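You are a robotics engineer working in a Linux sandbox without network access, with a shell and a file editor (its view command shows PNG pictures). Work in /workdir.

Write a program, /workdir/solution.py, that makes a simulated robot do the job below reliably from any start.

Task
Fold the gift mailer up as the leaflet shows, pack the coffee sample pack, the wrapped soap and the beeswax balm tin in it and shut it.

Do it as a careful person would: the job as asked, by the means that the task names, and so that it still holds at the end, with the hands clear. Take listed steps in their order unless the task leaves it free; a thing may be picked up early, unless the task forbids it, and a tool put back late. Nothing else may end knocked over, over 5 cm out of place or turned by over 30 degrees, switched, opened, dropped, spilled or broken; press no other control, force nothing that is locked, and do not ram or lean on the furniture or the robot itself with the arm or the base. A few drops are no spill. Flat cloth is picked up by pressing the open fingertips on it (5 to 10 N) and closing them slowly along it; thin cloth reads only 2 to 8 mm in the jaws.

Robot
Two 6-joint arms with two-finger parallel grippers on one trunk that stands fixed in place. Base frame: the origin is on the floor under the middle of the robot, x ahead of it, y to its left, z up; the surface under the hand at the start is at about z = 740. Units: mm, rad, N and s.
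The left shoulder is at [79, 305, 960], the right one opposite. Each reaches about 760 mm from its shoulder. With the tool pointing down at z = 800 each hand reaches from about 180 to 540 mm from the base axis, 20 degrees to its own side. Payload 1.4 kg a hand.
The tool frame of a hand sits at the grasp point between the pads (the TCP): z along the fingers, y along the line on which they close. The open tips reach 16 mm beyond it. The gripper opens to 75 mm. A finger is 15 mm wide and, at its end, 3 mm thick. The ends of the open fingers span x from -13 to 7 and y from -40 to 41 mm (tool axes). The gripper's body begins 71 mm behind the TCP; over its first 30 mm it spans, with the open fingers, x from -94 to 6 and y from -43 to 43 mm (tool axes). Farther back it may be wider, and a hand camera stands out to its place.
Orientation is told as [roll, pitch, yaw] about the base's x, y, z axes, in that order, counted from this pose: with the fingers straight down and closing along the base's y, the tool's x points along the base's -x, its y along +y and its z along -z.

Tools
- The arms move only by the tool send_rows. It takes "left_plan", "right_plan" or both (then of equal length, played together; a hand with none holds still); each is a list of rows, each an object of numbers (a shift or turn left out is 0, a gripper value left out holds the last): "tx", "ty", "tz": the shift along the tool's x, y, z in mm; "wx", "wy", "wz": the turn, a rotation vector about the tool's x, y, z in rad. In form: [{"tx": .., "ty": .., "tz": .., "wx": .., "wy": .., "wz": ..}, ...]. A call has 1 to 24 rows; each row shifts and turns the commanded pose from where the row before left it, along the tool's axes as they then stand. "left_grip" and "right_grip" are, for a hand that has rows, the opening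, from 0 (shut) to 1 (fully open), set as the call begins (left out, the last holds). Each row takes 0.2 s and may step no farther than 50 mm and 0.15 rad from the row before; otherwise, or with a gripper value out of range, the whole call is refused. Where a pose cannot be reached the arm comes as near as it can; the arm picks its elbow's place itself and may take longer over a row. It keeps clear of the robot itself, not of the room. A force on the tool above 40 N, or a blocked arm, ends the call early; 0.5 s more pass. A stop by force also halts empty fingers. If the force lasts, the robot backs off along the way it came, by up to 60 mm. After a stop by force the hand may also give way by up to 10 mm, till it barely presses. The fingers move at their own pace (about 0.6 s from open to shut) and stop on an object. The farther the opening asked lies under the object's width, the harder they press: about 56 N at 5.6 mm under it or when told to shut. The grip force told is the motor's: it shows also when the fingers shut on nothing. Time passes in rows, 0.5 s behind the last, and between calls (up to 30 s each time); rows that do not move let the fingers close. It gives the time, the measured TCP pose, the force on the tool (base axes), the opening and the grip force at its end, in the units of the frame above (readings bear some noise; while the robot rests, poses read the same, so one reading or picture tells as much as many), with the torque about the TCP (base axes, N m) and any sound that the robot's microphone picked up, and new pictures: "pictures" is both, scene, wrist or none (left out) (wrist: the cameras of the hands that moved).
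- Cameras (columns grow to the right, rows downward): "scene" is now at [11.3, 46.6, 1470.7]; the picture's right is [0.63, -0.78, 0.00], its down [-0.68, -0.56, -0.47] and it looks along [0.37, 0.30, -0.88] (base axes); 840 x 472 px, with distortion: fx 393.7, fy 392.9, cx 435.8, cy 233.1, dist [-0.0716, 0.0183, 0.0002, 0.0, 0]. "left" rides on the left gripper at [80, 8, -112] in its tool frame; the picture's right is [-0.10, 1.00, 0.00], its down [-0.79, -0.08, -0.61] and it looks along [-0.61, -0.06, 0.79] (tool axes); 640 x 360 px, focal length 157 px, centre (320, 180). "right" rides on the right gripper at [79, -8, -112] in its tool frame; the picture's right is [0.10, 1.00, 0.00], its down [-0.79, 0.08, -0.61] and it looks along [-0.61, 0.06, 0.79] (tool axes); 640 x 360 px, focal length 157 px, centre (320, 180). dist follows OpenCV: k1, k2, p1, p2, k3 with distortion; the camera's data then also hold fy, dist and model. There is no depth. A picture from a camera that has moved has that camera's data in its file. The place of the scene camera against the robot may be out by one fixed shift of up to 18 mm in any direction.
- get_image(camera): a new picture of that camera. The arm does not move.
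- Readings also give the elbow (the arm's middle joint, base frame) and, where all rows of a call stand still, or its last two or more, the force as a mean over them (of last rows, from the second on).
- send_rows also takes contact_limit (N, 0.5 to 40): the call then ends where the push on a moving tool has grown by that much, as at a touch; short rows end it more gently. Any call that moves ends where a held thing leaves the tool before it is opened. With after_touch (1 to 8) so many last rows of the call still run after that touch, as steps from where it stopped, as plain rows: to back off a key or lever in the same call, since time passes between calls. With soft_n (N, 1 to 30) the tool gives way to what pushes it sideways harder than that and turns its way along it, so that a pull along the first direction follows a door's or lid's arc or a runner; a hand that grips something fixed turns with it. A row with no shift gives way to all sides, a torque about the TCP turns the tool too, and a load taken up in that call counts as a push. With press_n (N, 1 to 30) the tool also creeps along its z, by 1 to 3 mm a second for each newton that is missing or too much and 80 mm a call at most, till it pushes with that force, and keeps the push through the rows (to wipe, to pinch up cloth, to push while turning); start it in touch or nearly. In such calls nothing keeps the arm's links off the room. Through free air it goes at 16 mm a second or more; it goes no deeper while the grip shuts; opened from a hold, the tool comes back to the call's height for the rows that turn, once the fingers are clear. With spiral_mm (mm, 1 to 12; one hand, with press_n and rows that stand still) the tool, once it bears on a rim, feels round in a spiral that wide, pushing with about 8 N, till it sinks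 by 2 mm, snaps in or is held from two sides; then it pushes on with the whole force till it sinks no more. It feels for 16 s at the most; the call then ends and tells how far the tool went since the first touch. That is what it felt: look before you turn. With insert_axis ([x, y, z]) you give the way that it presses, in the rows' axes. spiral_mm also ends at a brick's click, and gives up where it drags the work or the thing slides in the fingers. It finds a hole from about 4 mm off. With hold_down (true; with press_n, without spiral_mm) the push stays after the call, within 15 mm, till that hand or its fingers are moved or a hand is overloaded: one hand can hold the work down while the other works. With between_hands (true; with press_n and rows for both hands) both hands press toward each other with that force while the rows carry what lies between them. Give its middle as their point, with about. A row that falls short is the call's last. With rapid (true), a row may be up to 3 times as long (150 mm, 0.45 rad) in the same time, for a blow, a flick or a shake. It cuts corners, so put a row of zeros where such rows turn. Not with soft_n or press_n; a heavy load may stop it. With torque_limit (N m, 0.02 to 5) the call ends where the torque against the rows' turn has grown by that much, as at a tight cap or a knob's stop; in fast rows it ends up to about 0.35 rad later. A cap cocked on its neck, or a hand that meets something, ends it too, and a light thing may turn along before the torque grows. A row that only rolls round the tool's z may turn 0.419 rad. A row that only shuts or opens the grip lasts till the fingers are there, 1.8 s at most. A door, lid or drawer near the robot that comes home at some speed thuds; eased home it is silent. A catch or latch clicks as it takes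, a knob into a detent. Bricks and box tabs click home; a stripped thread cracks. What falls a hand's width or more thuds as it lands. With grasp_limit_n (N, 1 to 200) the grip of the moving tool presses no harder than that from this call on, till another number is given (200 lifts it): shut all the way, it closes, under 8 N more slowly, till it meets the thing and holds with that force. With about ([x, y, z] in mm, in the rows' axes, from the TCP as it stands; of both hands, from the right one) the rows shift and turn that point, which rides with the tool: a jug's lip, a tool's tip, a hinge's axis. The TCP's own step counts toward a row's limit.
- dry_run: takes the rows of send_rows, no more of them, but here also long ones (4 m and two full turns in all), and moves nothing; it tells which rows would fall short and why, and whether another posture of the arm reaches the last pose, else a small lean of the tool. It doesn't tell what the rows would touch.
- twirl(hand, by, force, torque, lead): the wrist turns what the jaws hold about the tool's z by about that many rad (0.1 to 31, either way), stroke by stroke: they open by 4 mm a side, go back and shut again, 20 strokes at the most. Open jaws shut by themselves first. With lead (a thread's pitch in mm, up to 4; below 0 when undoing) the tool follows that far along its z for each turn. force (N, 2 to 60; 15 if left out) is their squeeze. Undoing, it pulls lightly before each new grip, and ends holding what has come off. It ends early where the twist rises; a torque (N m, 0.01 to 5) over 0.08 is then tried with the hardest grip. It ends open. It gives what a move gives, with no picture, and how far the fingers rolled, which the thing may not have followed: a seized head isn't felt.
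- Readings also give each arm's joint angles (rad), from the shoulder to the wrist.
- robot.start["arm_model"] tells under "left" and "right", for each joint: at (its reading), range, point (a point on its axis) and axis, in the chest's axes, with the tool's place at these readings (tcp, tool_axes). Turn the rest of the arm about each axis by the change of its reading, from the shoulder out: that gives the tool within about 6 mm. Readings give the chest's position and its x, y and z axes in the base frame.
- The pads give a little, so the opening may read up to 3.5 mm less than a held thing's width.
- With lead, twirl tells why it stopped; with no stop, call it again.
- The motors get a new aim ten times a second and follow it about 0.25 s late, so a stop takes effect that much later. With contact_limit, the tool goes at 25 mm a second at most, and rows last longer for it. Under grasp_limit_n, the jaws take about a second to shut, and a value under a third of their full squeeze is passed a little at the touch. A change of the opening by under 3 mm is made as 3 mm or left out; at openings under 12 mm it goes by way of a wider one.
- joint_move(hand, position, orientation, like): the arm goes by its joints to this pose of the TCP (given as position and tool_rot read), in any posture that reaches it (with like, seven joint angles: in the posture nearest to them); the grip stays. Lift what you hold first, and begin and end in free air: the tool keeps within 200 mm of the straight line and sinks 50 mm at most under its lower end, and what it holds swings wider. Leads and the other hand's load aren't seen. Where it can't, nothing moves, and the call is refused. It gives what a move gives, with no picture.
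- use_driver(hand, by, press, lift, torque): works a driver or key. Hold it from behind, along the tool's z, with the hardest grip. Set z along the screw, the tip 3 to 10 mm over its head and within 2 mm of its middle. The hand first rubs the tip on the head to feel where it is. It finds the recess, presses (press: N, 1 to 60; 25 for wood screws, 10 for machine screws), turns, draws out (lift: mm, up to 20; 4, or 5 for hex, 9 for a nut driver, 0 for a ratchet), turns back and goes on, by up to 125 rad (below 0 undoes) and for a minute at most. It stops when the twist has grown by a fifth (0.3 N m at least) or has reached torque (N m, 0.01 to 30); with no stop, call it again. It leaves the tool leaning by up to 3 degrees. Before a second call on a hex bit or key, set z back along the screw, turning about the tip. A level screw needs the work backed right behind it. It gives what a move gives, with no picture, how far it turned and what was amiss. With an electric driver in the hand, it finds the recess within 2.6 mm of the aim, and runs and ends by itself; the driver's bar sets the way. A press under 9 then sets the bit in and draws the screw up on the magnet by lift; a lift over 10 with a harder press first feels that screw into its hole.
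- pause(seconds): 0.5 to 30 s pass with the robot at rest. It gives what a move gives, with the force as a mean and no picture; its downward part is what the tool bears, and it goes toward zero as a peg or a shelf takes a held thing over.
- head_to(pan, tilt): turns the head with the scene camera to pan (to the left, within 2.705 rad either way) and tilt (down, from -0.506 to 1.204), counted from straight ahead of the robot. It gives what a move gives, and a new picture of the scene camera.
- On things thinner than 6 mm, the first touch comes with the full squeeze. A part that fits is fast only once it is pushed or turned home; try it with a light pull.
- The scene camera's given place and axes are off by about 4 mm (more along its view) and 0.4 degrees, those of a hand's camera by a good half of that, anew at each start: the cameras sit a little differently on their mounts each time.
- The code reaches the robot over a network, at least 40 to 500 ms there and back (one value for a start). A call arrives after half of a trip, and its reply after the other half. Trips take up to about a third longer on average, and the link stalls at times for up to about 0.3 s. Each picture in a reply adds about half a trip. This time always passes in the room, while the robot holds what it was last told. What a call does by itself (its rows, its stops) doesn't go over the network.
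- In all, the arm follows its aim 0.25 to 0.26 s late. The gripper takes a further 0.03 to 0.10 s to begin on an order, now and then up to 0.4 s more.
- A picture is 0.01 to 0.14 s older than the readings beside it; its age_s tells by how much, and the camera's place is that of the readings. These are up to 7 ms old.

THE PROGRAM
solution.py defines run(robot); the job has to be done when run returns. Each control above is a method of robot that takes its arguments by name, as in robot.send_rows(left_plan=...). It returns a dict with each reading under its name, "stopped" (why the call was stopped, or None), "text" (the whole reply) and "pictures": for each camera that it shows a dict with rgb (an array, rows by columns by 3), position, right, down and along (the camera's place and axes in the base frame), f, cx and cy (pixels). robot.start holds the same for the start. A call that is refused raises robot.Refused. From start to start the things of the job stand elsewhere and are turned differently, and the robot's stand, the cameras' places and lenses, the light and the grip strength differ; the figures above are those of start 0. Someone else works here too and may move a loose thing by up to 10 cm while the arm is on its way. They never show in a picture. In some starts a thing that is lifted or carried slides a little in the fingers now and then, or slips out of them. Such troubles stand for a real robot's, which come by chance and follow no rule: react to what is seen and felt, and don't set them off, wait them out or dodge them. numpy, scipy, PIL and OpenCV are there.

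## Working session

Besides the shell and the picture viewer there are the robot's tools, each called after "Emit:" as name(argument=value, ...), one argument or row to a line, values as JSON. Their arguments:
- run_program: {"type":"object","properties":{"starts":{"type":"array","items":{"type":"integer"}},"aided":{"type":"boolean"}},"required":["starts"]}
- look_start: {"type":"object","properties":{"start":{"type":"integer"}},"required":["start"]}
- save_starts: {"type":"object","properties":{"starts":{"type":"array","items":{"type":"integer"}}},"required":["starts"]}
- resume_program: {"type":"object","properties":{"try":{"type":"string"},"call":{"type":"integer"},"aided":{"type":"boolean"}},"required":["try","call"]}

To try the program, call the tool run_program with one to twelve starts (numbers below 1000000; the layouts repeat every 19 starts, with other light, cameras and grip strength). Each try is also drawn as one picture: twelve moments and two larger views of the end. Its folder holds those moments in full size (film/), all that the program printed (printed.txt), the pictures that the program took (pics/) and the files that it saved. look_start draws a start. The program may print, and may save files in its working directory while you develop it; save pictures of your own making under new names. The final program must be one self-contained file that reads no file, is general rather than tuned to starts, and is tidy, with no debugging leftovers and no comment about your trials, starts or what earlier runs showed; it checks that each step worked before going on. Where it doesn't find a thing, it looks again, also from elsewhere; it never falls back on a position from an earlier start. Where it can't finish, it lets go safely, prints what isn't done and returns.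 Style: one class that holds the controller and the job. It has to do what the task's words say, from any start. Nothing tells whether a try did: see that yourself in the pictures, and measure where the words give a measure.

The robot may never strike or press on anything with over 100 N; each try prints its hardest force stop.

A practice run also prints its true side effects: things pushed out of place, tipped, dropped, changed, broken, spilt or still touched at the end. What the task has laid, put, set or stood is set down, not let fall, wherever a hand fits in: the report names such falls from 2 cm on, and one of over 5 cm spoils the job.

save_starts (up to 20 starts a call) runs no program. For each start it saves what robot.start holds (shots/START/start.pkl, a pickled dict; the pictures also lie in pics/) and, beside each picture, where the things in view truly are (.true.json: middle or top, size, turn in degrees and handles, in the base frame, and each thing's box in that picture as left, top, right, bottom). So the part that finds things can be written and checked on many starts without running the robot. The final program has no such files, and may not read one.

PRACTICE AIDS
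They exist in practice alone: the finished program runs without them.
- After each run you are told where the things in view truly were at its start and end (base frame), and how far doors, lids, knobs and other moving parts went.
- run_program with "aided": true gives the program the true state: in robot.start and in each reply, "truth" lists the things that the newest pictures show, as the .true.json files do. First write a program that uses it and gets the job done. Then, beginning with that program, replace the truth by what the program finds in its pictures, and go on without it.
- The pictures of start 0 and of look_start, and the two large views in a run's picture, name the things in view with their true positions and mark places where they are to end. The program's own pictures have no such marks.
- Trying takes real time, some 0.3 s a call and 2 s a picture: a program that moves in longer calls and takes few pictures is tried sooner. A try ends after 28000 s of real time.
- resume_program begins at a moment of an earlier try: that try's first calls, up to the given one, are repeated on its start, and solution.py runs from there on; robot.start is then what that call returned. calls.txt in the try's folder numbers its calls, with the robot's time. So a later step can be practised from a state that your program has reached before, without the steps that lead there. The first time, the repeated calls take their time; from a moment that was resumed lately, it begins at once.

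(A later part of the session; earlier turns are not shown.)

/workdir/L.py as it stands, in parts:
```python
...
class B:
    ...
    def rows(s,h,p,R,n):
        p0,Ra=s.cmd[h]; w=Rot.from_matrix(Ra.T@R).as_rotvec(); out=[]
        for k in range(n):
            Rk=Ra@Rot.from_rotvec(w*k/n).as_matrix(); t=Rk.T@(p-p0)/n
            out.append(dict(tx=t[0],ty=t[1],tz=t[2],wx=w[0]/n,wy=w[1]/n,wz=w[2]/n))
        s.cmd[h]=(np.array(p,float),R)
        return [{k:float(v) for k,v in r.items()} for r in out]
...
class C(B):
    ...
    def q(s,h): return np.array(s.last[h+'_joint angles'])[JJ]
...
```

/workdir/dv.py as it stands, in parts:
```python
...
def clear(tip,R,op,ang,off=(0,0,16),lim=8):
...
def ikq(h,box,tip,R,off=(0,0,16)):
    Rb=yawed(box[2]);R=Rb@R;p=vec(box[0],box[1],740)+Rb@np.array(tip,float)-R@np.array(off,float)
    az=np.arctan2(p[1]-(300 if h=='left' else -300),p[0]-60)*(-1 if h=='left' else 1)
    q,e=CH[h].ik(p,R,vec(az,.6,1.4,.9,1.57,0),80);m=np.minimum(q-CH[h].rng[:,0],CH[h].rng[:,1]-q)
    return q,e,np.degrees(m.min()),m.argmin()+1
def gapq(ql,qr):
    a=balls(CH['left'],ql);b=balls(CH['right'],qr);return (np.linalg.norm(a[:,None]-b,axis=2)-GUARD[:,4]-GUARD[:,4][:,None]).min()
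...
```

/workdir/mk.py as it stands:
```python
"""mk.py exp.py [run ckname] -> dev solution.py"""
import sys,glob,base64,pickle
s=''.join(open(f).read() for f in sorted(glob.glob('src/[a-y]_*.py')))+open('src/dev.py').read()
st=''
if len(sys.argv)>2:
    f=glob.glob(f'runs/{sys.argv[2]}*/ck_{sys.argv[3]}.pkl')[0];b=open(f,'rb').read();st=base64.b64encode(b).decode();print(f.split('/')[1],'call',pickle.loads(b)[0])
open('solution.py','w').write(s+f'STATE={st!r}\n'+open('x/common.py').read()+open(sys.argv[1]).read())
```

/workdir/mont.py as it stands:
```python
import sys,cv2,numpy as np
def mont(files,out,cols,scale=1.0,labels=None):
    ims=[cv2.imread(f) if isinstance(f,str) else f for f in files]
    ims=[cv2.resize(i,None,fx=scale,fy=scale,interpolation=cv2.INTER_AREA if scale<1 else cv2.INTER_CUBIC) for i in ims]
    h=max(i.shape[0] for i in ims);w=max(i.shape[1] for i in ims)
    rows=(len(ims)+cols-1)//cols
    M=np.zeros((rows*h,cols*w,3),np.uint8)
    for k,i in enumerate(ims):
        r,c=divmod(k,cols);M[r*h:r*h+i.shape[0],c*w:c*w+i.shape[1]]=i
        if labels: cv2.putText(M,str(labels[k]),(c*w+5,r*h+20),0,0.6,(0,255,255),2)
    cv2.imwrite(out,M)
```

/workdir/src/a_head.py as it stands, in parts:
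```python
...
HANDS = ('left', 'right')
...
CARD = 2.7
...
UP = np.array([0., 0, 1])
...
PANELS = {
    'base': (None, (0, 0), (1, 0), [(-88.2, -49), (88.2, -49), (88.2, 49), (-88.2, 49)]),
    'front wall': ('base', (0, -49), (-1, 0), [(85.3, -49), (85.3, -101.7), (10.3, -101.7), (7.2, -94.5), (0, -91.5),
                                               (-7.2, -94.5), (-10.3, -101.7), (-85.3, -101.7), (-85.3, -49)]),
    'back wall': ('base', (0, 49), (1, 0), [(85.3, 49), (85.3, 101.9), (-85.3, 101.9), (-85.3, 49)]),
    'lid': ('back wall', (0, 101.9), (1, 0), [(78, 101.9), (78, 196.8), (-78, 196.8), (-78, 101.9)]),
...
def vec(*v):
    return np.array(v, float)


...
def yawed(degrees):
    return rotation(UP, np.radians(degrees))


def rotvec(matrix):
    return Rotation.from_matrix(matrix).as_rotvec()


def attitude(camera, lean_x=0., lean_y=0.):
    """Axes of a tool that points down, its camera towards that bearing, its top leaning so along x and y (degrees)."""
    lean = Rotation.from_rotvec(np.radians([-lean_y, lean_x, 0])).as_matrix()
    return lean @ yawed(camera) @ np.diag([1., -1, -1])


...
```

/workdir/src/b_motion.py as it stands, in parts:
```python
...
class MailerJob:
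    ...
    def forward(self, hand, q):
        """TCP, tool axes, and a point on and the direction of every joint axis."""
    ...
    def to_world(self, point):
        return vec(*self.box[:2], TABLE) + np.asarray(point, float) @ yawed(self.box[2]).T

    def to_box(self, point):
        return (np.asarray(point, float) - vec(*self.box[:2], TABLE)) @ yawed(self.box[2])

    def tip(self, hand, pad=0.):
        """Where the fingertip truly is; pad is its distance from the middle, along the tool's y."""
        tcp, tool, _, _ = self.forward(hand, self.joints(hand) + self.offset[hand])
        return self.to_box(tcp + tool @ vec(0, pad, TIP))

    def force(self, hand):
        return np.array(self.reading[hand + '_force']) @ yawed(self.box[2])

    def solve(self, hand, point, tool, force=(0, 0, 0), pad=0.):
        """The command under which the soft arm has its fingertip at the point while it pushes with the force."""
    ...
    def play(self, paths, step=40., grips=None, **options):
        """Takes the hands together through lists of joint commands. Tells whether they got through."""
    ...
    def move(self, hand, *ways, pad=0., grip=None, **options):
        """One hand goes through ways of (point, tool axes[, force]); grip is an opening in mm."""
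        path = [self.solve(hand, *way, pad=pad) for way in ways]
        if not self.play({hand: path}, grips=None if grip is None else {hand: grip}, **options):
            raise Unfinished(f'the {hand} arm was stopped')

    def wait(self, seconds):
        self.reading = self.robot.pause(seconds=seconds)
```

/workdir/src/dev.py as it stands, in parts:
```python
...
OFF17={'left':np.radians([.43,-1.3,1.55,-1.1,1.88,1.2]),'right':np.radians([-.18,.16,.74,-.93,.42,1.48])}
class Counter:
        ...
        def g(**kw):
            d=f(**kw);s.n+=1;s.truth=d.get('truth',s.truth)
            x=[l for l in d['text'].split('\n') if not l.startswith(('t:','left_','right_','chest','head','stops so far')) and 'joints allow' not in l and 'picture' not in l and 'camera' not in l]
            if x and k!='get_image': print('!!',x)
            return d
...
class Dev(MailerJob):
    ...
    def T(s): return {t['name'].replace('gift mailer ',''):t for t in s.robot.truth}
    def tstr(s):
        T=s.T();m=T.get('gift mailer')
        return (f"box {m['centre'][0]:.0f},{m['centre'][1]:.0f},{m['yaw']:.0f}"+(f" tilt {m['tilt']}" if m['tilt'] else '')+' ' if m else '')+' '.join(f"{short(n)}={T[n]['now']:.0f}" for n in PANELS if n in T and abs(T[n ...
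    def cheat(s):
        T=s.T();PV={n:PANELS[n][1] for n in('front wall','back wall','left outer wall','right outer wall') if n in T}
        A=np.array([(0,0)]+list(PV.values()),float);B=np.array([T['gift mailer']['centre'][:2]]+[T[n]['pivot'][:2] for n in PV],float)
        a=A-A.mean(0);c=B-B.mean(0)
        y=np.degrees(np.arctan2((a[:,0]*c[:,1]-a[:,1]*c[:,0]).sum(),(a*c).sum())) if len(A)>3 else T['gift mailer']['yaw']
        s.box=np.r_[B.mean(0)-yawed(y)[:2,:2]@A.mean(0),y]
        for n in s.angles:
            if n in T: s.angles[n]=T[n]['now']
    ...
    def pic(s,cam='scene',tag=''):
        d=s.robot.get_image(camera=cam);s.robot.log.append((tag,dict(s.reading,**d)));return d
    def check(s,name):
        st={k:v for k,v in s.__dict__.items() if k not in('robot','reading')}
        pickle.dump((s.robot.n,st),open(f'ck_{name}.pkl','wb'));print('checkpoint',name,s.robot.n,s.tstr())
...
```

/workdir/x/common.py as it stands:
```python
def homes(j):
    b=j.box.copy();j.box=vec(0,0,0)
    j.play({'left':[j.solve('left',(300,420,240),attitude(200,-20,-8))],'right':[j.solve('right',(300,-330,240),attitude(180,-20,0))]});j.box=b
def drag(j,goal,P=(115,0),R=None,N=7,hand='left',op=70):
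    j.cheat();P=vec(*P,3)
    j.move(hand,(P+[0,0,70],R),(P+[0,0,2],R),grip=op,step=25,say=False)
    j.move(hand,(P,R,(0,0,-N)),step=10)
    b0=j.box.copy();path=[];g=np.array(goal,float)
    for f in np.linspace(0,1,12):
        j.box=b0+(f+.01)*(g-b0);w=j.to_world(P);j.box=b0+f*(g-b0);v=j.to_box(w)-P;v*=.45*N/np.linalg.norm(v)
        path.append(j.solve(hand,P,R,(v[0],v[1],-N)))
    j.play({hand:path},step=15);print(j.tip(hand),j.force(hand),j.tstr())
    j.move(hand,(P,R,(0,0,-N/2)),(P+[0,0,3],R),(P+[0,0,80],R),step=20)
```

```bash
cd /workdir
cat >> x/common.py <<'E'
def rad(a): return np.radians(a)
def edge_grip(j,hand,P,att,lim=18,N=15,w=68):
    """P: point 7 inside the crease; att(a): attitude with +y pad inner"""
    j.move(hand,(P+[0,0,50],att(-3)),(P+[0,0,3],att(-3)),pad=j.sg*w/2,grip=w,step=25,grasp_limit_n=200,say=False)
    M=P-att(-3)[:,1]*j.sg*w/2
    j.move(hand,(M,att(-3),(0,0,-N)),step=8,say=False)
    j.move(hand,(M,att(-3),(0,0,-N)),grip=0,grasp_limit_n=lim,say=False);j.wait(.6)
    w=j.reading[hand+'_opening'];print('edge grip',w,j.reading[hand+'_grip_force']);return w
def rock(j,hand,P,att,top=48,N=18,sg=1,hold=4,**kw):
    j.sg=sg;w=edge_grip(j,hand,P,att,**kw);P=j.tip(hand,sg*w/2);P[2]=CARD
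    j.move(hand,*[(P,att(a),(0,0,-N)) for a in np.linspace(-3,top,16)[1:]],pad=sg*w/2,say=False);j.pic();print(' rocked',j.tstr(),j.reading[hand+'_opening'])
    if hold: j.wait(hold)
    j.move(hand,(P+[0,0,1],att(top)),pad=sg*w/2,grip=72,grasp_limit_n=200,say=False)
    j.move(hand,(P+[0,0,30],att(top)),(P+[0,0,70],att(0)),pad=sg*w/2,say=False);j.pic();print(' rest',j.tstr());j.cheat()
def turn(j,hand,goal,cam=180,N=10):
    j.cheat();j.sg=1 if cam==180 else -1;att=lambda a:attitude(cam,0,a);w=edge_grip(j,hand,vec(-30,-42,CARD),att)
    P=j.tip(hand);P[2]=1.5;C=vec(0,45,0)
    b0=j.box.copy();g=np.array(goal,float);c0=j.to_world(C)[:2];j.box=g;c1=j.to_world(C)[:2]
    def at(f):
        y=b0[2]+f*(g[2]-b0[2]);return np.r_[c0+f*(c1-c0)-(yawed(y)@C)[:2],y]
    path=[]
    for f in np.linspace(0,1,12):
        j.box=at(f+.01);w=j.to_world(P);j.box=at(f);v=j.to_box(w)-P;v*=.45*N/np.linalg.norm(v)*(f<1)
        path.append(j.solve(hand,P,att(-1),(v[0],v[1],-N)))
    j.play({hand:path},step=15);print('turned',j.tip(hand),j.force(hand),j.reading[hand+'_opening'])
    j.move(hand,(P+[0,0,2],att(0)),grip=68,grasp_limit_n=200,say=False);j.move(hand,(P+[0,0,70],att(0)),say=False);j.pic();print(j.tstr());j.cheat()
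def twist(j,hand,x=-30):
    j.cheat();R=lambda a:attitude(180,0,a-90)
    W=lambda a,r:vec(x,-49-r*np.cos(np.radians(a)),1.35+r*np.sin(np.radians(a)))
    j.move(hand,(W(45,36)+[0,-30,60],R(45)),(W(45,36)+[0,-25,0],R(45)),(W(45,36),R(45)),grip=44,step=20)
    j.pic(hand,'pre')
    j.move(hand,(W(45,36),R(45)),grip=0,grasp_limit_n=35);j.wait(.8);j.pic();print(j.tstr(),j.reading[hand+'_opening'])
    for A in((60,75,90),(105,120),(130,140),(146,)):
        j.move(hand,*[(W(a,36),R(a),(0,0,-2-5*a/140)) for a in A],step=15,say=False);j.pic();print(j.tip(hand)-W(A[-1],36),j.force(hand),j.tstr())
    j.wait(8)
    j.move(hand,*[(W(a,36),R(a),(0,0,-2)) for a in(125,105,85)],step=15)
    j.move(hand,(W(85,36),R(85)),grip=30,grasp_limit_n=200);j.move(hand,(W(85,120),R(85)));j.pic();print(j.tstr())
E
cat > x/a.py <<'E'
def main(j):
    j.offset=OFF17
    homes(j);j.pic()
    turn(j,'left',(370,190,0))
    rock(j,'left',vec(-30,-42,CARD),lambda a:attitude(180,0,a));j.check('rock')
    twist(j,'left');j.check('front')
E
python mk.py x/a.py
```

```text
(no output)
```

Emit:
run_program(
  starts=[17],
  aided=true,
)

```text
start 17: the program ran to its end; ended at 60 s after 28 calls; force stops 0; side effects: none; picture: runs/027_start17/film.png
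truly, at the start (base frame, mm): gift mailer middle [367.0, 133.0, 741.0], turned -81.0 degrees; coffee sample pack middle [437.0, -128.0, 756.0], turned -81.0 degrees; gift mailer inside top [371.0, 134.0, 743.0], turned -81.0 degrees; wrapped soap middle [351.0, -141.0, 756.0], turned -81.0 degrees; beeswax balm tin middle [279.0, -152.0, 756.0], turned -81.0 degrees; goods board middle [363.0, -139.0, 744.0], turned -81.0 degrees; gift mailer front wall middle [293.0, 122.0, 741.0], turned to 0.0 degrees (shut 90.0, open 0.0); gift mailer right inner wall middle [393.0, -39.0, 741.0], turned to 0.0 degrees (shut 90.0, open 0.0); gift mailer right front ear middle [310.0, 17.0, 741.0], turned to -0.0 degrees (shut 90.0, open 0.0); gift mailer right wall top middle [389.0, -10.0, 741.0], turned to -0.0 degrees (shut 90.0, open 0.0); gift mailer left front ear middle [278.0, 227.0, 741.0], turned to -0.0 degrees (shut 90.0, open 0.0); gift mailer right outer wall middle [384.0, 19.0, 741.0], turned to -0.0 degrees (shut 90.0, open 0.0); gift mailer left outer wall middle [349.0, 247.0, 741.0], turned to -0.0 degrees (shut 90.0, open 0.0); gift mailer left wall top middle [345.0, 276.0, 741.0], turned to -0.0 degrees (shut 90.0, open 0.0); gift mailer back wall middle [442.0, 144.0, 741.0], turned to -0.0 degrees (shut 90.0, open 0.0); gift mailer right back ear middle [456.0, 39.0, 741.0], turned to 0.0 degrees (shut 90.0, open 0.0)
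truly, at the end (base frame, mm): gift mailer middle [452.0, 211.0, 742.0], turned -46.0 degrees; coffee sample pack middle [437.0, -128.0, 756.0], turned -81.0 degrees; gift mailer inside top [455.0, 213.0, 743.0], turned -46.0 degrees; wrapped soap middle [351.0, -141.0, 756.0], turned -81.0 degrees; beeswax balm tin middle [279.0, -152.0, 756.0], turned -81.0 degrees; gift mailer front wall middle [398.0, 160.0, 751.0], turned to 21.3 degrees (shut 90.0, open 0.0); gift mailer left front ear middle [326.0, 237.0, 751.0], turned to 0.2 degrees (shut 90.0, open 0.0); gift mailer right front ear middle [472.0, 84.0, 751.0], turned to 0.3 degrees (shut 90.0, open 0.0); gift mailer left outer wall middle [372.0, 294.0, 742.0], turned to 0.0 degrees (shut 90.0, open 0.0); gift mailer left wall top middle [352.0, 315.0, 742.0], turned to 0.0 degrees (shut 90.0, open 0.0); gift mailer right outer wall middle [531.0, 127.0, 742.0], turned to 0.0 degrees (shut 90.0, open 0.0); gift mailer back wall middle [506.0, 263.0, 742.0], turned to -0.2 degrees (shut 90.0, open 0.0); gift mailer left inner wall middle [332.0, 336.0, 742.0], turned to -0.0 degrees (shut 90.0, open 0.0); gift mailer right wall top middle [552.0, 106.0, 742.0], turned to -0.0 degrees (shut 90.0, open 0.0); gift mailer left back ear middle [432.0, 338.0, 742.0], turned to 0.0 degrees (shut 90.0, open 0.0); gift mailer right back ear middle [578.0, 185.0, 742.0], turned to 0.0 degrees (shut 90.0, open 0.0)
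truly, parts that move: gift mailer front wall turns from 90 (shut) to 0 (open) degrees: 0 at the start, 0 to 49.2 on the way, 21.3 at the end; gift mailer right inner wall turns from 90 (shut) to 0 (open) degrees: 0 at the start, 0 to 0 on the way, 0 at the end; gift mailer right front ear turns from 90 (shut) to 0 (open) degrees: -0 at the start, -0 to 0.3 on the way, 0.3 at the end; gift mailer right wall top turns from 90 (shut) to 0 (open) degrees: -0 at the start, -0 to -0 on the way, -0 at the end; gift mailer left front ear turns from 90 (shut) to 0 (open) degrees: -0 at the start, -0 to 0.2 on the way, 0.2 at the end; gift mailer right outer wall turns from 90 (shut) to 0 (open) degrees: -0 at the start, -0 to -0 on the way, 0 at the end; gift mailer left outer wall turns from 90 (shut) to 0 (open) degrees: -0 at the start, -0 to 0.1 on the way, 0 at the end; gift mailer left wall top turns from 90 (shut) to 0 (open) degrees: -0 at the start, -0 to -0 on the way, 0 at the end
edge grip 55.4 15.8
turned [-32.8 -80.3   4.1] [-1.1 -2.9  8.7] 14.0
box 409,161,-45 
edge grip 49.3 14.5
 rocked box 407,159,-45 fw=49 49.0
 rest box 407,159,-45 fw=25
checkpoint rock 20 box 407,159,-45 fw=25
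21 l to [-30.  -74.5  26.8] at [-32.6 -74.1  24.4] F [ 3. -1. -2.] op 44 gap 214 box 407,159,-45 fw=25
23 l to [-30.  -74.5  26.8] at [-30.1 -70.1  31.1] F [ 3. -1.  1.] op 2 gap 214 box 420,169,-46 fw=35
box 420,169,-46 fw=37 2.2
[-2.3 -7.4 -4.8] [-4.9 -3.8  3.2] box 429,180,-46 fw=38
!! ['stopped in row 4 (left hand): the held thing left the tool; the commanded pose is now the measured one']
UNFINISHED the left arm was stopped
```

```bash
cd /workdir
cat > t1.py <<'E'
from dv import *
def W(a,r,x=0): return vec(x,49+r*np.cos(np.radians(a)),1.35+r*np.sin(np.radians(a)))
for box in((370,190,0),(360,190,-20),(340,190,-35),(340,290,-10),(410,170,-10)):
    print(box)
    path=[(W(1,205),45),(W(30,182),45),(W(50,182),45),(W(60,120),50),(W(62,42),50),(W(100,42),35),(W(140,42),20)]
    Q=[ikq('left',box,p+[-40,0,0],attitude(180,0,l)) for p,l in path];print(' L',[(round(q[1]),round(q[2]),int(q[3])) for q in Q])
    for cam,lx,ly,p in((-90,-40,-15,(-128,0,3)),(-90,-35,-25,(-128,10,3)),(180,-35,-20,(-128,5,3)),(-135,-35,-20,(-128,5,3)),(-90,-45,-10,(-110,-15,3))):
        R=attitude(cam,lx,ly);q,e,m,k=ikq('right',box,p,R)
        print('  hold',cam,lx,ly,round(e),round(m),k,'gap',[round(gapq(a[0],q)) for a in Q[3:]],[clear(p,R,0,{'back wall':b,'lid':5,'front wall':84,'tuck flap':25},lim=10) for b in (125,142)])
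E
python t1.py | sed "s/'base': ([^)]*), //g; s/'left outer wall': ([^)]*)//g" | cut -c1-260
```

```text
(370, 190, 0)
 L [(0, 15, 4), (0, 11, 4), (0, 9, 4), (0, 22, 4), (0, 41, 5), (0, 53, 5), (0, 52, 3)]
  hold -90 -40 -15 0 51 5 gap [91, 74, 57, 26] [{, 'left wall top': (4, 'tip'), 'left inner wall': (7, 'finger')}, {'left back ear': (8, 'finger'), , 'left wall top': (4, 'tip'), 'left inner wall': (7, 'finger')}]
  hold -90 -35 -25 0 59 5 gap [89, 70, 60, 19] [{'left back ear': (8, 'finger'), , 'left wall top': (3, 'tip'), 'left inner wall': (7, 'finger')}, {'left back ear': (3, 'tip'), , 'left wall top': (3, 'tip'), 'left inner wall': (7, 'finger')}]
  hold 180 -35 -20 0 51 6 gap [77, 68, 55, 40] [{'lid': (10, 'finger'), 'left lid wing': (-1, 'finger'), , 'left wall top': (4, 'tip'), 'left inner wall': (9, 'tip'), 'low': 29}, {'left lid wing': (-1, 'finger'), , 'left wall top': (4, 'tip'), 'left inner wall
  hold -135 -35 -20 0 59 5 gap [97, 85, 57, 27] [{'left lid wing': (0, 'finger'), , 'left wall top': (3, 'tip'), 'left inner wall': (7, 'tip'), 'low': 27}, {'left back ear': (5, 'finger'), , 'left wall top': (3, 'tip'), 'left inner wall': (7, 'tip'), 'low': 27
  hold -90 -45 -10 0 46 5 gap [87, 69, 52, 33] [{}, {'left back ear': (10, 'finger'), 'left lid wing': (9, 'finger'), }]
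(360, 190, -20)
 L [(55, 0, 4), (90, 0, 4), (70, 0, 4), (0, 1, 4), (0, 19, 4), (0, 36, 4), (0, 50, 4)]
  hold -90 -40 -15 32 0 3 gap [101, 84, 66, 39] [{, 'left wall top': (4, 'tip'), 'left inner wall': (7, 'finger')}, {'left back ear': (8, 'finger'), , 'left wall top': (4, 'tip'), 'left inner wall': (7, 'finger')}]
  hold -90 -35 -25 0 31 3 gap [89, 70, 60, 19] [{'left back ear': (8, 'finger'), , 'left wall top': (3, 'tip'), 'left inner wall': (7, 'finger')}, {'left back ear': (3, 'tip'), , 'left wall top': (3, 'tip'), 'left inner wall': (7, 'finger')}]
  hold 180 -35 -20 0 25 6 gap [77, 68, 55, 40] [{'lid': (10, 'finger'), 'left lid wing': (-1, 'finger'), , 'left wall top': (4, 'tip'), 'left inner wall': (9, 'tip'), 'low': 29}, {'left lid wing': (-1, 'finger'), , 'left wall top': (4, 'tip'), 'left inner wall
  hold -135 -35 -20 0 37 3 gap [97, 85, 57, 27] [{'left lid wing': (0, 'finger'), , 'left wall top': (3, 'tip'), 'left inner wall': (7, 'tip'), 'low': 27}, {'left back ear': (5, 'finger'), , 'left wall top': (3, 'tip'), 'left inner wall': (7, 'tip'), 'low': 27
  hold -90 -45 -10 40 0 3 gap [99, 79, 63, 40] [{}, {'left back ear': (10, 'finger'), 'left lid wing': (9, 'finger'), }]
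(340, 190, -35)
 L [(116, 0, 4), (155, 0, 4), (191, 0, 4), (67, 0, 4), (0, 7, 4), (0, 27, 4), (0, 45, 4)]
  hold -90 -40 -15 82 25 4 gap [149, 93, 66, 41] [{, 'left wall top': (4, 'tip'), 'left inner wall': (7, 'finger')}, {'left back ear': (8, 'finger'), , 'left wall top': (4, 'tip'), 'left inner wall': (7, 'finger')}]
  hold -90 -35 -25 62 0 3 gap [142, 86, 60, 33] [{'left back ear': (8, 'finger'), , 'left wall top': (3, 'tip'), 'left inner wall': (7, 'finger')}, {'left back ear': (3, 'tip'), , 'left wall top': (3, 'tip'), 'left inner wall': (7, 'finger')}]
  hold 180 -35 -20 21 0 3 gap [126, 73, 52, 50] [{'lid': (10, 'finger'), 'left lid wing': (-1, 'finger'), , 'left wall top': (4, 'tip'), 'left inner wall': (9, 'tip'), 'low': 29}, {'left lid wing': (-1, 'finger'), , 'left wall top': (4, 'tip'), 'left inner wal
  hold -135 -35 -20 50 10 3 gap [140, 88, 77, 37] [{'left lid wing': (0, 'finger'), , 'left wall top': (3, 'tip'), 'left inner wall': (7, 'tip'), 'low': 27}, {'left back ear': (5, 'finger'), , 'left wall top': (3, 'tip'), 'left inner wall': (7, 'tip'), 'low': 
  hold -90 -45 -10 94 11 4 gap [154, 91, 66, 40] [{}, {'left back ear': (10, 'finger'), 'left lid wing': (9, 'finger'), }]
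(340, 290, -10)
 L [(90, 0, 4), (176, 0, 4), (102, 0, 4), (16, 0, 4), (0, 15, 4), (0, 33, 4), (0, 50, 4)]
  hold -90 -40 -15 64 33 3 gap [133, 109, 84, 60] [{, 'left wall top': (4, 'tip'), 'left inner wall': (7, 'finger')}, {'left back ear': (8, 'finger'), , 'left wall top': (4, 'tip'), 'left inner wall': (7, 'finger')}]
  hold -90 -35 -25 42 0 3 gap [117, 89, 69, 49] [{'left back ear': (8, 'finger'), , 'left wall top': (3, 'tip'), 'left inner wall': (7, 'finger')}, {'left back ear': (3, 'tip'), , 'left wall top': (3, 'tip'), 'left inner wall': (7, 'finger')}]
  hold 180 -35 -20 10 0 3 gap [93, 72, 54, 52] [{'lid': (10, 'finger'), 'left lid wing': (-1, 'finger'), , 'left wall top': (4, 'tip'), 'left inner wall': (9, 'tip'), 'low': 29}, {'left lid wing': (-1, 'finger'), , 'left wall top': (4, 'tip'), 'left inner wall
  hold -135 -35 -20 40 0 3 gap [129, 103, 85, 52] [{'left lid wing': (0, 'finger'), , 'left wall top': (3, 'tip'), 'left inner wall': (7, 'tip'), 'low': 27}, {'left back ear': (5, 'finger'), , 'left wall top': (3, 'tip'), 'left inner wall': (7, 'tip'), 'low': 
  hold -90 -45 -10 71 33 3 gap [135, 109, 83, 63] [{}, {'left back ear': (10, 'finger'), 'left lid wing': (9, 'finger'), }]
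(410, 170, -10)
 L [(50, 0, 4), (23, 0, 4), (20, 0, 4), (0, 9, 4), (0, 27, 4), (0, 42, 4), (0, 50, 4)]
  hold -90 -40 -15 0 49 5 gap [91, 74, 57, 26] [{, 'left wall top': (4, 'tip'), 'left inner wall': (7, 'finger')}, {'left back ear': (8, 'finger'), , 'left wall top': (4, 'tip'), 'left inner wall': (7, 'finger')}]
  hold -90 -35 -25 0 56 5 gap [89, 70, 60, 19] [{'left back ear': (8, 'finger'), , 'left wall top': (3, 'tip'), 'left inner wall': (7, 'finger')}, {'left back ear': (3, 'tip'), , 'left wall top': (3, 'tip'), 'left inner wall': (7, 'finger')}]
  hold 180 -35 -20 0 44 6 gap [77, 68, 55, 40] [{'lid': (10, 'finger'), 'left lid wing': (-1, 'finger'), , 'left wall top': (4, 'tip'), 'left inner wall': (9, 'tip'), 'low': 29}, {'left lid wing': (-1, 'finger'), , 'left wall top': (4, 'tip'), 'left inner wall
  hold -135 -35 -20 0 56 5 gap [97, 85, 57, 27] [{'left lid wing': (0, 'finger'), , 'left wall top': (3, 'tip'), 'left inner wall': (7, 'tip'), 'low': 27}, {'left back ear': (5, 'finger'), , 'left wall top': (3, 'tip'), 'left inner wall': (7, 'tip'), 'low': 27
  hold -90 -45 -10 0 44 5 gap [87, 69, 52, 33] [{}, {'left back ear': (10, 'finger'), 'left lid wing': (9, 'finger'), }]
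```

```bash
cd /workdir; python - <<'E'
s=open('x/common.py').read()
s=s[:s.index('def drag')]+s[s.index('def rad'):s.index('def turn')]
s+='''
def arm_bearing(hand,w): return np.degrees(np.arctan2(w[1]-(300 if hand=='left' else -300),w[0]-60))
def reaching(j,hand,p):
    w=j.to_world(p);b=arm_bearing(hand,w);r=np.hypot(w[0]-60,w[1]-(300 if hand=='left' else -300))
    l=np.clip((r-420)/5,5,45);b-=j.box[2]
    return attitude(b+(180 if l<30 else 90 if hand=='left' else -90),-l*np.cos(rad(b)),-l*np.sin(rad(b)))
def park(j,hand,z=200):
    b=j.box.copy();j.box=vec(0,0,0)
    q=j.solve('left',(300,420,240),attitude(200,-20,-8)) if hand=='left' else j.solve('right',(300,-330,240),attitude(180,-20,0))
    j.box=b;j.play({hand:[q]})
def spin(j,goal,N=6):
    C=vec(0,45,0)
    for it in range(5):
        j.cheat();b0=j.box.copy();g=np.array(goal,float);c0=j.to_world(C)[:2];j.box=g;c1=j.to_world(C)[:2];j.box=b0
        d=(g[2]-b0[2]+180)%360-180
        if abs(d)<6 and np.linalg.norm(c1-c0)<15: return
        n=np.ceil(abs(d)/65+1e-6);d/=n;c1=c0+(c1-c0)/n
        G=np.array([(x,y,CARD) for x in range(-190,191,10) for y in range(-90,235,10)],float)
        m=np.zeros((600,600),np.uint8)
        for P in PANELS.values(): cv2.fillPoly(m,[np.int32(np.array(P[3])+300)],1)
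        m=cv2.erode(m,np.ones((25,25),np.uint8));G=G[m[G[:,1].astype(int)+300,G[:,0].astype(int)+300]>0]
        u=yawed(90-b0[2]-d/2)[:,0];v=np.cross(UP,u)
        P={h:G[np.argmin(np.linalg.norm(G-C-s*u*125,axis=1))] for h,s in(('left',1),('right',-1))}
        def at(f):
            y=b0[2]+f*d;return np.r_[c0+f*(c1-c0)-(yawed(y)@C)[:2],y]
        R={h:reaching(j,h,P[h]) for h in HANDS}
        j.play({h:[j.solve(h,P[h]+[0,0,z],R[h]) for z in(70,4)] for h in HANDS},grips={h:0 for h in HANDS})
        j.play({h:[j.solve(h,P[h],R[h],(0,0,-N))] for h in HANDS},step=8)
        path={h:[] for h in HANDS}
        for f in np.linspace(0,1,10):
            for h in HANDS:
                j.box=at(f+.01);w=j.to_world(P[h]);j.box=at(f);v=j.to_box(w)-P[h];v*=.45*N/np.linalg.norm(v)*(f<1)
                path[h].append(j.solve(h,P[h],yawed(-f*d)@R[h] if 0 else reaching(j,h,P[h]),(v[0],v[1],-N)))
        j.play(path,step=15);print('spin',P,[j.tip(h)-P[h] for h in HANDS],'want',j.box,end=' ')
        j.play({h:[j.solve(h,P[h]+[0,0,z],reaching(j,h,P[h])) for z in(4,70)] for h in HANDS},step=20);homes(j);j.pic();print(j.tstr())
def hold(j,hand,P,R,N=22,back=70):
    P=vec(*P,CARD);j.held=(hand,P,R)
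    j.move(hand,(P+[0,0,60]-R[:,2]*back,R),(P+[0,0,4]-R[:,2]*30,R),(P+[0,0,4],R),grip=0,say=False)
    j.move(hand,(P,R,(0,0,-4)),(P,R,(0,0,-N)),step=8)
def unhold(j,back=70):
    hand,P,R=j.held
    j.move(hand,(P,R,(0,0,-4)),(P+[0,0,4],R),(P+[0,0,6]-R[:,2]*back,R),(P+[0,0,70]-R[:,2]*back,R),step=20,say=False)
def arc(pivot,out,cam):
    pivot=vec(*pivot,1.35);out=vec(*out,0)
    def way(a,r,lean,F=0,dz=0):
        c,s=np.cos(rad(a)),np.sin(rad(a))
        return pivot+r*(c*out+s*UP)+dz*UP,attitude(cam,*(lean*out[:2])),F*(c*UP-s*out)
    return way
'''
open('x/common.py','w').write(s)
E
cat > x/a.py <<'E'
def front(j):
    j.cheat();hold(j,'left',(0,35),attitude(180,-5,28));w=arc((0,-49),(0,-1),180)
    x=vec(-25,0,0);w=arc((-25,-49),(0,-1),180)
    j.move('right',w(3,75,45,dz=70),w(3,75,45),w(6,47,45),grip=0,step=25)
    for ways in([w(20,44,45,1),w(40,43,45,2),w(60,43,45,2.5)],[w(80,43,35,3),w(100,43,25,4)],[w(120,43,20,4.5),w(135,43,20,5)],[w(140,43,20,7)]):
        j.move('right',*ways,step=15);j.pic()
    print(j.tstr());j.wait(8)
    j.move('right',w(125,43,20,3),w(100,43,20,1),w(65,43,25),w(65,110,25),step=25);park(j,'right');unhold(j);park(j,'left');j.pic();print(j.tstr())
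def back(j):
    j.cheat();rock(j,'left',vec(-20,189.8,CARD),lambda a:attitude(180,0,-a),sg=-1,w=62);j.check('tuck')
    hold(j,'right',(-112,-12),attitude(-90-j.box[2],-42,-12));w=arc((-40,49),(0,1),180)
    j.move('left',w(1,218,45,dz=70),w(1,218,45),w(1.5,189,45),grip=0,step=25)
    for ways in([w(10,185,45),w(30,178,45,.5),w(50,172,45,.7)],[w(60,120,50,1.2),w(62,80,50,2),w(62,42,50,3)],[w(80,42,40,3.5),w(100,42,35,4.5)],[w(120,42,25,5),w(135,42,20,6)],[w(140,42,20,8)]):
        j.move('left',*ways,step=20);j.pic()
    print(j.tstr());j.wait(8)
    j.move('left',w(125,42,25,3),w(100,42,35,1),w(60,42,45),w(45,120,45),step=25);unhold(j);homes(j);j.pic();print(j.tstr())
def main(j):
    j.offset=OFF17
    homes(j);j.pic()
    spin(j,(380,180,12));j.check('A')
    j.cheat();rock(j,'left',vec(-30,-42,CARD),lambda a:attitude(180,0,a));j.check('rock')
    front(j);j.check('front');back(j);j.check('back')
E
python mk.py x/a.py
```

```text
(no output)
```

Emit:
run_program(
  starts=[17],
  aided=true,
)

```text
start 17: the program ran to its end; ended at 176 s after 70 calls; force stops 0; side effects: none; picture: runs/028_start17/film.png
truly, at the start (base frame, mm): gift mailer middle [367.0, 133.0, 741.0], turned -81.0 degrees; coffee sample pack middle [437.0, -128.0, 756.0], turned -81.0 degrees; gift mailer inside top [371.0, 134.0, 743.0], turned -81.0 degrees; wrapped soap middle [351.0, -141.0, 756.0], turned -81.0 degrees; beeswax balm tin middle [279.0, -152.0, 756.0], turned -81.0 degrees; goods board middle [363.0, -139.0, 744.0], turned -81.0 degrees; gift mailer front wall middle [293.0, 122.0, 741.0], turned to 0.0 degrees (shut 90.0, open 0.0); gift mailer right inner wall middle [393.0, -39.0, 741.0], turned to 0.0 degrees (shut 90.0, open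 0.0); gift mailer right front ear middle [310.0, 17.0, 741.0], turned to -0.0 degrees (shut 90.0, open 0.0); gift mailer right wall top middle [389.0, -10.0, 741.0], turned to -0.0 degrees (shut 90.0, open 0.0); gift mailer left front ear middle [278.0, 227.0, 741.0], turned to -0.0 degrees (shut 90.0, open 0.0); gift mailer right outer wall middle [384.0, 19.0, 741.0], turned to -0.0 degrees (shut 90.0, open 0.0); gift mailer left outer wall middle [349.0, 247.0, 741.0], turned to -0.0 degrees (shut 90.0, open 0.0); gift mailer left wall top middle [345.0, 276.0, 741.0], turned to -0.0 degrees (shut 90.0, open 0.0); gift mailer back wall middle [442.0, 144.0, 741.0], turned to -0.0 degrees (shut 90.0, open 0.0); gift mailer right back ear middle [456.0, 39.0, 741.0], turned to 0.0 degrees (shut 90.0, open 0.0)
truly, at the end (base frame, mm): gift mailer middle [365.0, 178.0, 742.0], turned -1.0 degrees; coffee sample pack middle [437.0, -128.0, 756.0], turned -81.0 degrees; gift mailer inside top [365.0, 182.0, 743.0], turned -1.0 degrees; wrapped soap middle [351.0, -141.0, 756.0], turned -81.0 degrees; beeswax balm tin middle [279.0, -152.0, 756.0], turned -81.0 degrees; gift mailer tuck flap middle [370.0, 395.0, 751.0], turned to 25.7 degrees (shut 90.0, open 0.0); gift mailer lid middle [369.0, 327.0, 742.0], turned to -0.3 degrees (shut 90.0, open 0.0); gift mailer left front ear middle [258.0, 127.0, 766.0], turned to -0.9 degrees (shut 90.0, open 0.0); gift mailer left inner wall middle [191.0, 182.0, 742.0], turned to -0.0 degrees (shut 90.0, open 0.0); gift mailer left wall top middle [220.0, 181.0, 742.0], turned to -0.0 degrees (shut 90.0, open 0.0); gift mailer left lid wing middle [273.0, 330.0, 742.0], turned to 0.1 degrees (shut 90.0, open 0.0); gift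 mailer left outer wall middle [250.0, 181.0, 742.0], turned to 0.0 degrees (shut 90.0, open 0.0); gift mailer right lid wing middle [465.0, 325.0, 742.0], turned to 0.0 degrees (shut 90.0, open 0.0); gift mailer back wall middle [367.0, 253.0, 742.0], turned to 0.0 degrees (shut 90.0, open 0.0); gift mailer left back ear middle [261.0, 254.0, 742.0], turned to 0.0 degrees (shut 90.0, open 0.0); gift mailer front wall middle [364.0, 125.0, 767.0], turned to 81.1 degrees (shut 90.0, open 0.0)
truly, parts that move: gift mailer front wall turns from 90 (shut) to 0 (open) degrees: 0 at the start, 0 to 137.2 on the way, 81.1 at the end; gift mailer right inner wall turns from 90 (shut) to 0 (open) degrees: 0 at the start, 0 to 0 on the way, 0 at the end; gift mailer right front ear turns from 90 (shut) to 0 (open) degrees: -0 at the start, -5.3 to 0.1 on the way, -0.9 at the end; gift mailer right wall top turns from 90 (shut) to 0 (open) degrees: -0 at the start, -0 to 0.1 on the way, 0.1 at the end; gift mailer left front ear turns from 90 (shut) to 0 (open) degrees: -0 at the start, -5.3 to -0 on the way, -0.9 at the end; gift mailer right outer wall turns from 90 (shut) to 0 (open) degrees: -0 at the start, -0 to -0 on the way, 0 at the end; gift mailer left outer wall turns from 90 (shut) to 0 (open) degrees: -0 at the start, -0 to -0 on the way, 0 at the end; gift mailer left wall top turns from 90 (shut) to 0 (open) degrees: -0 at the start, -0 to -0 on the way, -0 at the end
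spin {'left': array([-90. , 130. ,   2.7]), 'right': array([110. , -20. ,   2.7])} [array([23.9, 11.3, -0.9]), array([ -6.7, -20.1,  -1.9])] want [365.4 144.8 -34.8] box 362,143,-55 
spin {'left': array([-80. , 140. ,   2.7]), 'right': array([ 70. , -50. ,   2.7])} [array([17. ,  2.9,  1.3]), array([-7.2, -9.1, -1.2])] want [368.2 154.5 -21.5] box 357,151,-38 
spin {'left': array([-30. , 170. ,   2.7]), 'right': array([ 30. , -80. ,   2.7])} [array([18.3, -3.8,  1.2]), array([-21.5,  -7.3,  -0.9])] want [380. 180.  12.] box 362,171,-13 
spin {'left': array([  0. , 170. ,   2.7]), 'right': array([  0. , -80. ,   2.7])} [array([21.3, -4.5,  1.5]), array([-12.1,  -2.5,  -1.3])] want [380. 180.  12.] box 362,175,-6 
spin {'left': array([ 10. , 170. ,   2.7]), 'right': array([-10. , -80. ,   2.7])} [array([15.3, -4.3,  1.2]), array([-16.6,  -0.7,  -1. ])] want [380. 180.  12.] box 366,178,-1 
checkpoint A 32 box 366,178,-1 
edge grip 49.7 14.9
 rocked box 365,175,-1 fw=49 49.0
 rest box 365,175,-1 fw=25
checkpoint rock 42 box 365,175,-1 fw=25
44 l to [ 0.  35.   2.7] at [-1.5 41.   2. ] F [ 1. -1. 22.] op 0 gap 522 box 365,175,-1 fw=25
45 r to [-25.  -95.7   6.3] at [-25.4 -95.8   9.4] F [-4. -3.  2.] op 0 gap 92 box 365,175,-1 fw=25
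46 r to [-25.  -70.5  38.6] at [-26.  -77.1  31.9] F [-0. -5. -2.] op 0 gap 74 box 365,175,-1 fw=51
48 r to [-25.  -41.5  43.7] at [-26.  -43.2  42.2] F [-4. -9.  0.] op 0 gap 37 box 365,175,-1 fw=98
50 r to [-25.  -18.6  31.8] at [-26.1 -19.1  31.6] F [ 1. -2.  3.] op 0 gap 1 box 365,175,-1 fw=133
52 r to [-25.  -16.1  29. ] at [-26.3 -16.9  29.5] F [-3. -9.  5.] op 0 gap -3 box 365,175,-1 fw=137 lfe=-4 rfe=-4
box 365,175,-1 fw=137 lfe=-4 rfe=-4
55 r to [-25.  -95.5 101. ] at [-27.1 -91.7 100.6] F [ 4.  4. -1.] op 0 gap 114 box 365,175,-1 fw=81
box 365,175,-1 
checkpoint front 59 box 365,175,-1 
edge grip 48.2 14.7
 rocked box 365,178,-1 fw=81 tf=50 42.5
 rest box 365,178,-1 fw=81 tf=26
checkpoint tuck 69 box 365,178,-1 fw=81 tf=26
!! ['right hand out of reach, approached as far as the arm can: row 19 (row 19: the arm would meet the other arm; short by 8.0 mm and 0.017 rad)']
UNFINISHED the right arm was stopped
```

```bash
cd /workdir
ls runs/028_start17 runs/028_start17/film; python - <<'E'
from mont import mont
import glob
f=sorted(glob.glob('runs/028_start17/film/*'))
mont(f[-2:],'v/a.png',2,.8)
E
```

```text
runs/028_start17:
calls.txt
ck_A.pkl
ck_front.pkl
ck_rock.pkl
ck_tuck.pkl
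film
film.png
log.pkl
pics
printed.txt
solution.py

runs/028_start17/film:
00_0s.png
01_14s.png
02_30s.png
03_46s.png
04_61s.png
05_77s.png
06_99s.png
07_108s.png
08_123s.png
09_135s.png
10_156s.png
11_176s.png
```

View /workdir/v/a.png

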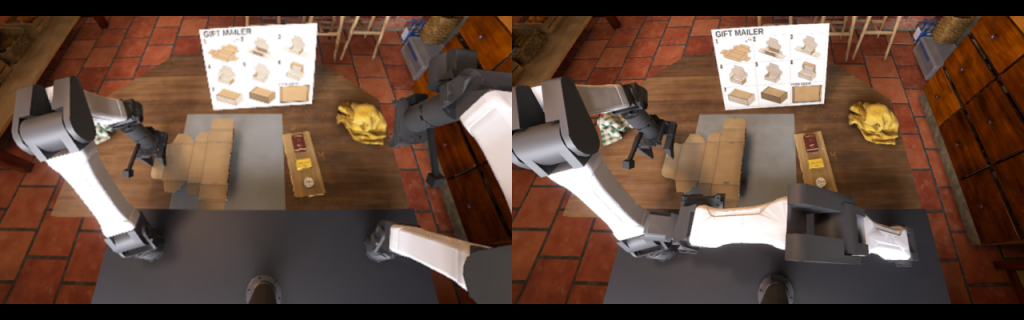

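```bash
cd /workdir; python - <<'E'
s=open('x/common.py').read()
s=s.replace("v*=.45*N/np.linalg.norm(v)*(f<1)","v*=.6*N/np.linalg.norm(v)")
s=s.replace("def hold(j,hand,P,R,N=22,back=70)","def hold(j,hand,P,R,N=22,back=0)").replace("(P+[0,0,60]-R[:,2]*back,R),(P+[0,0,4]-R[:,2]*30,R),(P+[0,0,4],R)","(P+[0,0,90]-R[:,2]*back,R),(P+[0,0,4]-R[:,2]*back,R),(P+[0,0,4],R)").replace("def unhold(j,back=70)","def unhold(j,back=0)").replace("(P+[0,0,70]-R[:,2]*back,R),step=20","(P+[0,0,90]-R[:,2]*back,R),step=25")
open('x/common.py','w').write(s)
s=open('x/a.py').read()
s=s.replace("j.cheat();rock(j,'left',vec(-20,189.8,CARD),lambda a:attitude(180,0,-a),sg=-1,w=62);j.check('tuck')\n","j.cheat()\n").replace("-42,-12","-36,-14")
s=s[:s.index('def main')]+"def main(j):\n    back(j);j.check('back')\n"
open('x/b.py','w').write(s)
E
python mk.py x/b.py 028 tuck
```

```text
028_start17 call 69
```

Emit:
resume_program(
  try="028_start17",
  call=69,
  aided=true,
)

```text
start 17: the program ran to its end; ended at 176 s after 1 calls; force stops 0; side effects: none; picture: runs/029_start17/film.png
truly, at the start (base frame, mm): gift mailer middle [367.0, 133.0, 741.0], turned -81.0 degrees; coffee sample pack middle [437.0, -128.0, 756.0], turned -81.0 degrees; gift mailer inside top [371.0, 134.0, 743.0], turned -81.0 degrees; wrapped soap middle [351.0, -141.0, 756.0], turned -81.0 degrees; beeswax balm tin middle [279.0, -152.0, 756.0], turned -81.0 degrees; goods board middle [363.0, -139.0, 744.0], turned -81.0 degrees; gift mailer front wall middle [293.0, 122.0, 741.0], turned to 0.0 degrees (shut 90.0, open 0.0); gift mailer right inner wall middle [393.0, -39.0, 741.0], turned to 0.0 degrees (shut 90.0, open 0.0); gift mailer right front ear middle [310.0, 17.0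, 741.0], turned to -0.0 degrees (shut 90.0, open 0.0); gift mailer right wall top middle [389.0, -10.0, 741.0], turned to -0.0 degrees (shut 90.0, open 0.0); gift mailer left front ear middle [278.0, 227.0, 741.0], turned to -0.0 degrees (shut 90.0, open 0.0); gift mailer right outer wall middle [384.0, 19.0, 741.0], turned to -0.0 degrees (shut 90.0, open 0.0); gift mailer left outer wall middle [349.0, 247.0, 741.0], turned to -0.0 degrees (shut 90.0, open 0.0); gift mailer left wall top middle [345.0, 276.0, 741.0], turned to -0.0 degrees (shut 90.0, open 0.0); gift mailer back wall middle [442.0, 144.0, 741.0], turned to -0.0 degrees (shut 90.0, open 0.0); gift mailer right back ear middle [456.0, 39.0, 741.0], turned to 0.0 degrees (shut 90.0, open 0.0)
truly, at the end (base frame, mm): gift mailer middle [365.0, 178.0, 742.0], turned -1.0 degrees; coffee sample pack middle [437.0, -128.0, 756.0], turned -81.0 degrees; gift mailer inside top [365.0, 182.0, 743.0], turned -1.0 degrees; wrapped soap middle [351.0, -141.0, 756.0], turned -81.0 degrees; beeswax balm tin middle [279.0, -152.0, 756.0], turned -81.0 degrees; gift mailer left front ear middle [258.0, 127.0, 766.0], turned to -0.9 degrees (shut 90.0, open 0.0); gift mailer left outer wall middle [250.0, 181.0, 742.0], turned to 0.0 degrees (shut 90.0, open 0.0); gift mailer left wall top middle [220.0, 181.0, 742.0], turned to -0.0 degrees (shut 90.0, open 0.0); gift mailer tuck flap middle [370.0, 395.0, 751.0], turned to 25.7 degrees (shut 90.0, open 0.0); gift mailer left inner wall middle [191.0, 182.0, 742.0], turned to -0.0 degrees (shut 90.0, open 0.0); gift mailer left back ear middle [261.0, 254.0, 742.0], turned to 0.0 degrees (shut 90.0, open 0.0); gift mailer lid middle [369.0, 327.0, 742.0],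 turned to -0.3 degrees (shut 90.0, open 0.0); gift mailer left lid wing middle [273.0, 330.0, 742.0], turned to 0.1 degrees (shut 90.0, open 0.0); gift mailer front wall middle [364.0, 125.0, 767.0], turned to 81.1 degrees (shut 90.0, open 0.0); gift mailer right lid wing middle [465.0, 325.0, 742.0], turned to 0.0 degrees (shut 90.0, open 0.0); gift mailer back wall middle [367.0, 253.0, 742.0], turned to 0.0 degrees (shut 90.0, open 0.0)
truly, parts that move: gift mailer front wall turns from 90 (shut) to 0 (open) degrees: 0 at the start, 0 to 137.2 on the way, 81.1 at the end; gift mailer right inner wall turns from 90 (shut) to 0 (open) degrees: 0 at the start, 0 to 0 on the way, 0 at the end; gift mailer right front ear turns from 90 (shut) to 0 (open) degrees: -0 at the start, -5.3 to 0.1 on the way, -0.9 at the end; gift mailer right wall top turns from 90 (shut) to 0 (open) degrees: -0 at the start, -0 to 0.1 on the way, 0.1 at the end; gift mailer left front ear turns from 90 (shut) to 0 (open) degrees: -0 at the start, -5.3 to -0 on the way, -0.9 at the end; gift mailer right outer wall turns from 90 (shut) to 0 (open) degrees: -0 at the start, -0 to -0 on the way, 0 at the end; gift mailer left outer wall turns from 90 (shut) to 0 (open) degrees: -0 at the start, -0 to -0 on the way, 0 at the end; gift mailer left wall top turns from 90 (shut) to 0 (open) degrees: -0 at the start, -0 to -0 on the way, -0 at the end
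!! ["right hand out of reach, approached as far as the arm can: row 21 (row 21: the arm would meet the robot's body; short by 21.0 mm and 0.0 rad)"]
UNFINISHED the right arm was stopped
```

```bash
cd /workdir; cat > x/s.py <<'E'
import re
def main(j):
    homes(j);j.box=vec(0,0,0);out=[]
    j.play({'left':[j.solve('left',(250,620,240),attitude(240,-10,-15))]})
    for r,z,l,lat in((350,3,0,0),(450,3,0,0),(480,100,10,0),(450,3,25,0),(520,3,25,0),(520,100,25,0),(600,3,40,0),(600,100,40,0),(520,3,25,30),(520,100,25,30),(380,100,0,0),(300,200,0,0)):
        def Q(b):
            u=yawed(b)[:,0];v=yawed(b)[:,1];L=-l*u+lat*v
            return j.solve('right',vec(60,-300,z)+r*u,attitude(b+(180 if not lat else 200),L[0],L[1]))
        qs=[j.aim['right'],Q(20)]+[Q(b) for b in np.arange(50,116,3)]
        poses=[j.forward('right',q)[:2] for q in qs];rows=[]
        for (a,A),(b,B) in zip(poses,poses[1:]): rows.append(dict(zip(('tx','ty','tz','wx','wy','wz'),map(float,np.r_[A.T@(b-a),rotvec(A.T@B)]))))
        d=j.robot.r.dry_run(right_plan=rows);m=re.search(r'row (\d+): ([^;]*)',d['text'])
        k=int(m.group(1)) if m else None
        print(r,z,l,lat,(np.degrees(qs[k][0]).round(),m.group(2),np.degrees(qs[k][1:4]).round()) if m else d['text'][-200:])
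E
python mk.py x/s.py
```

```text
(no output)
```

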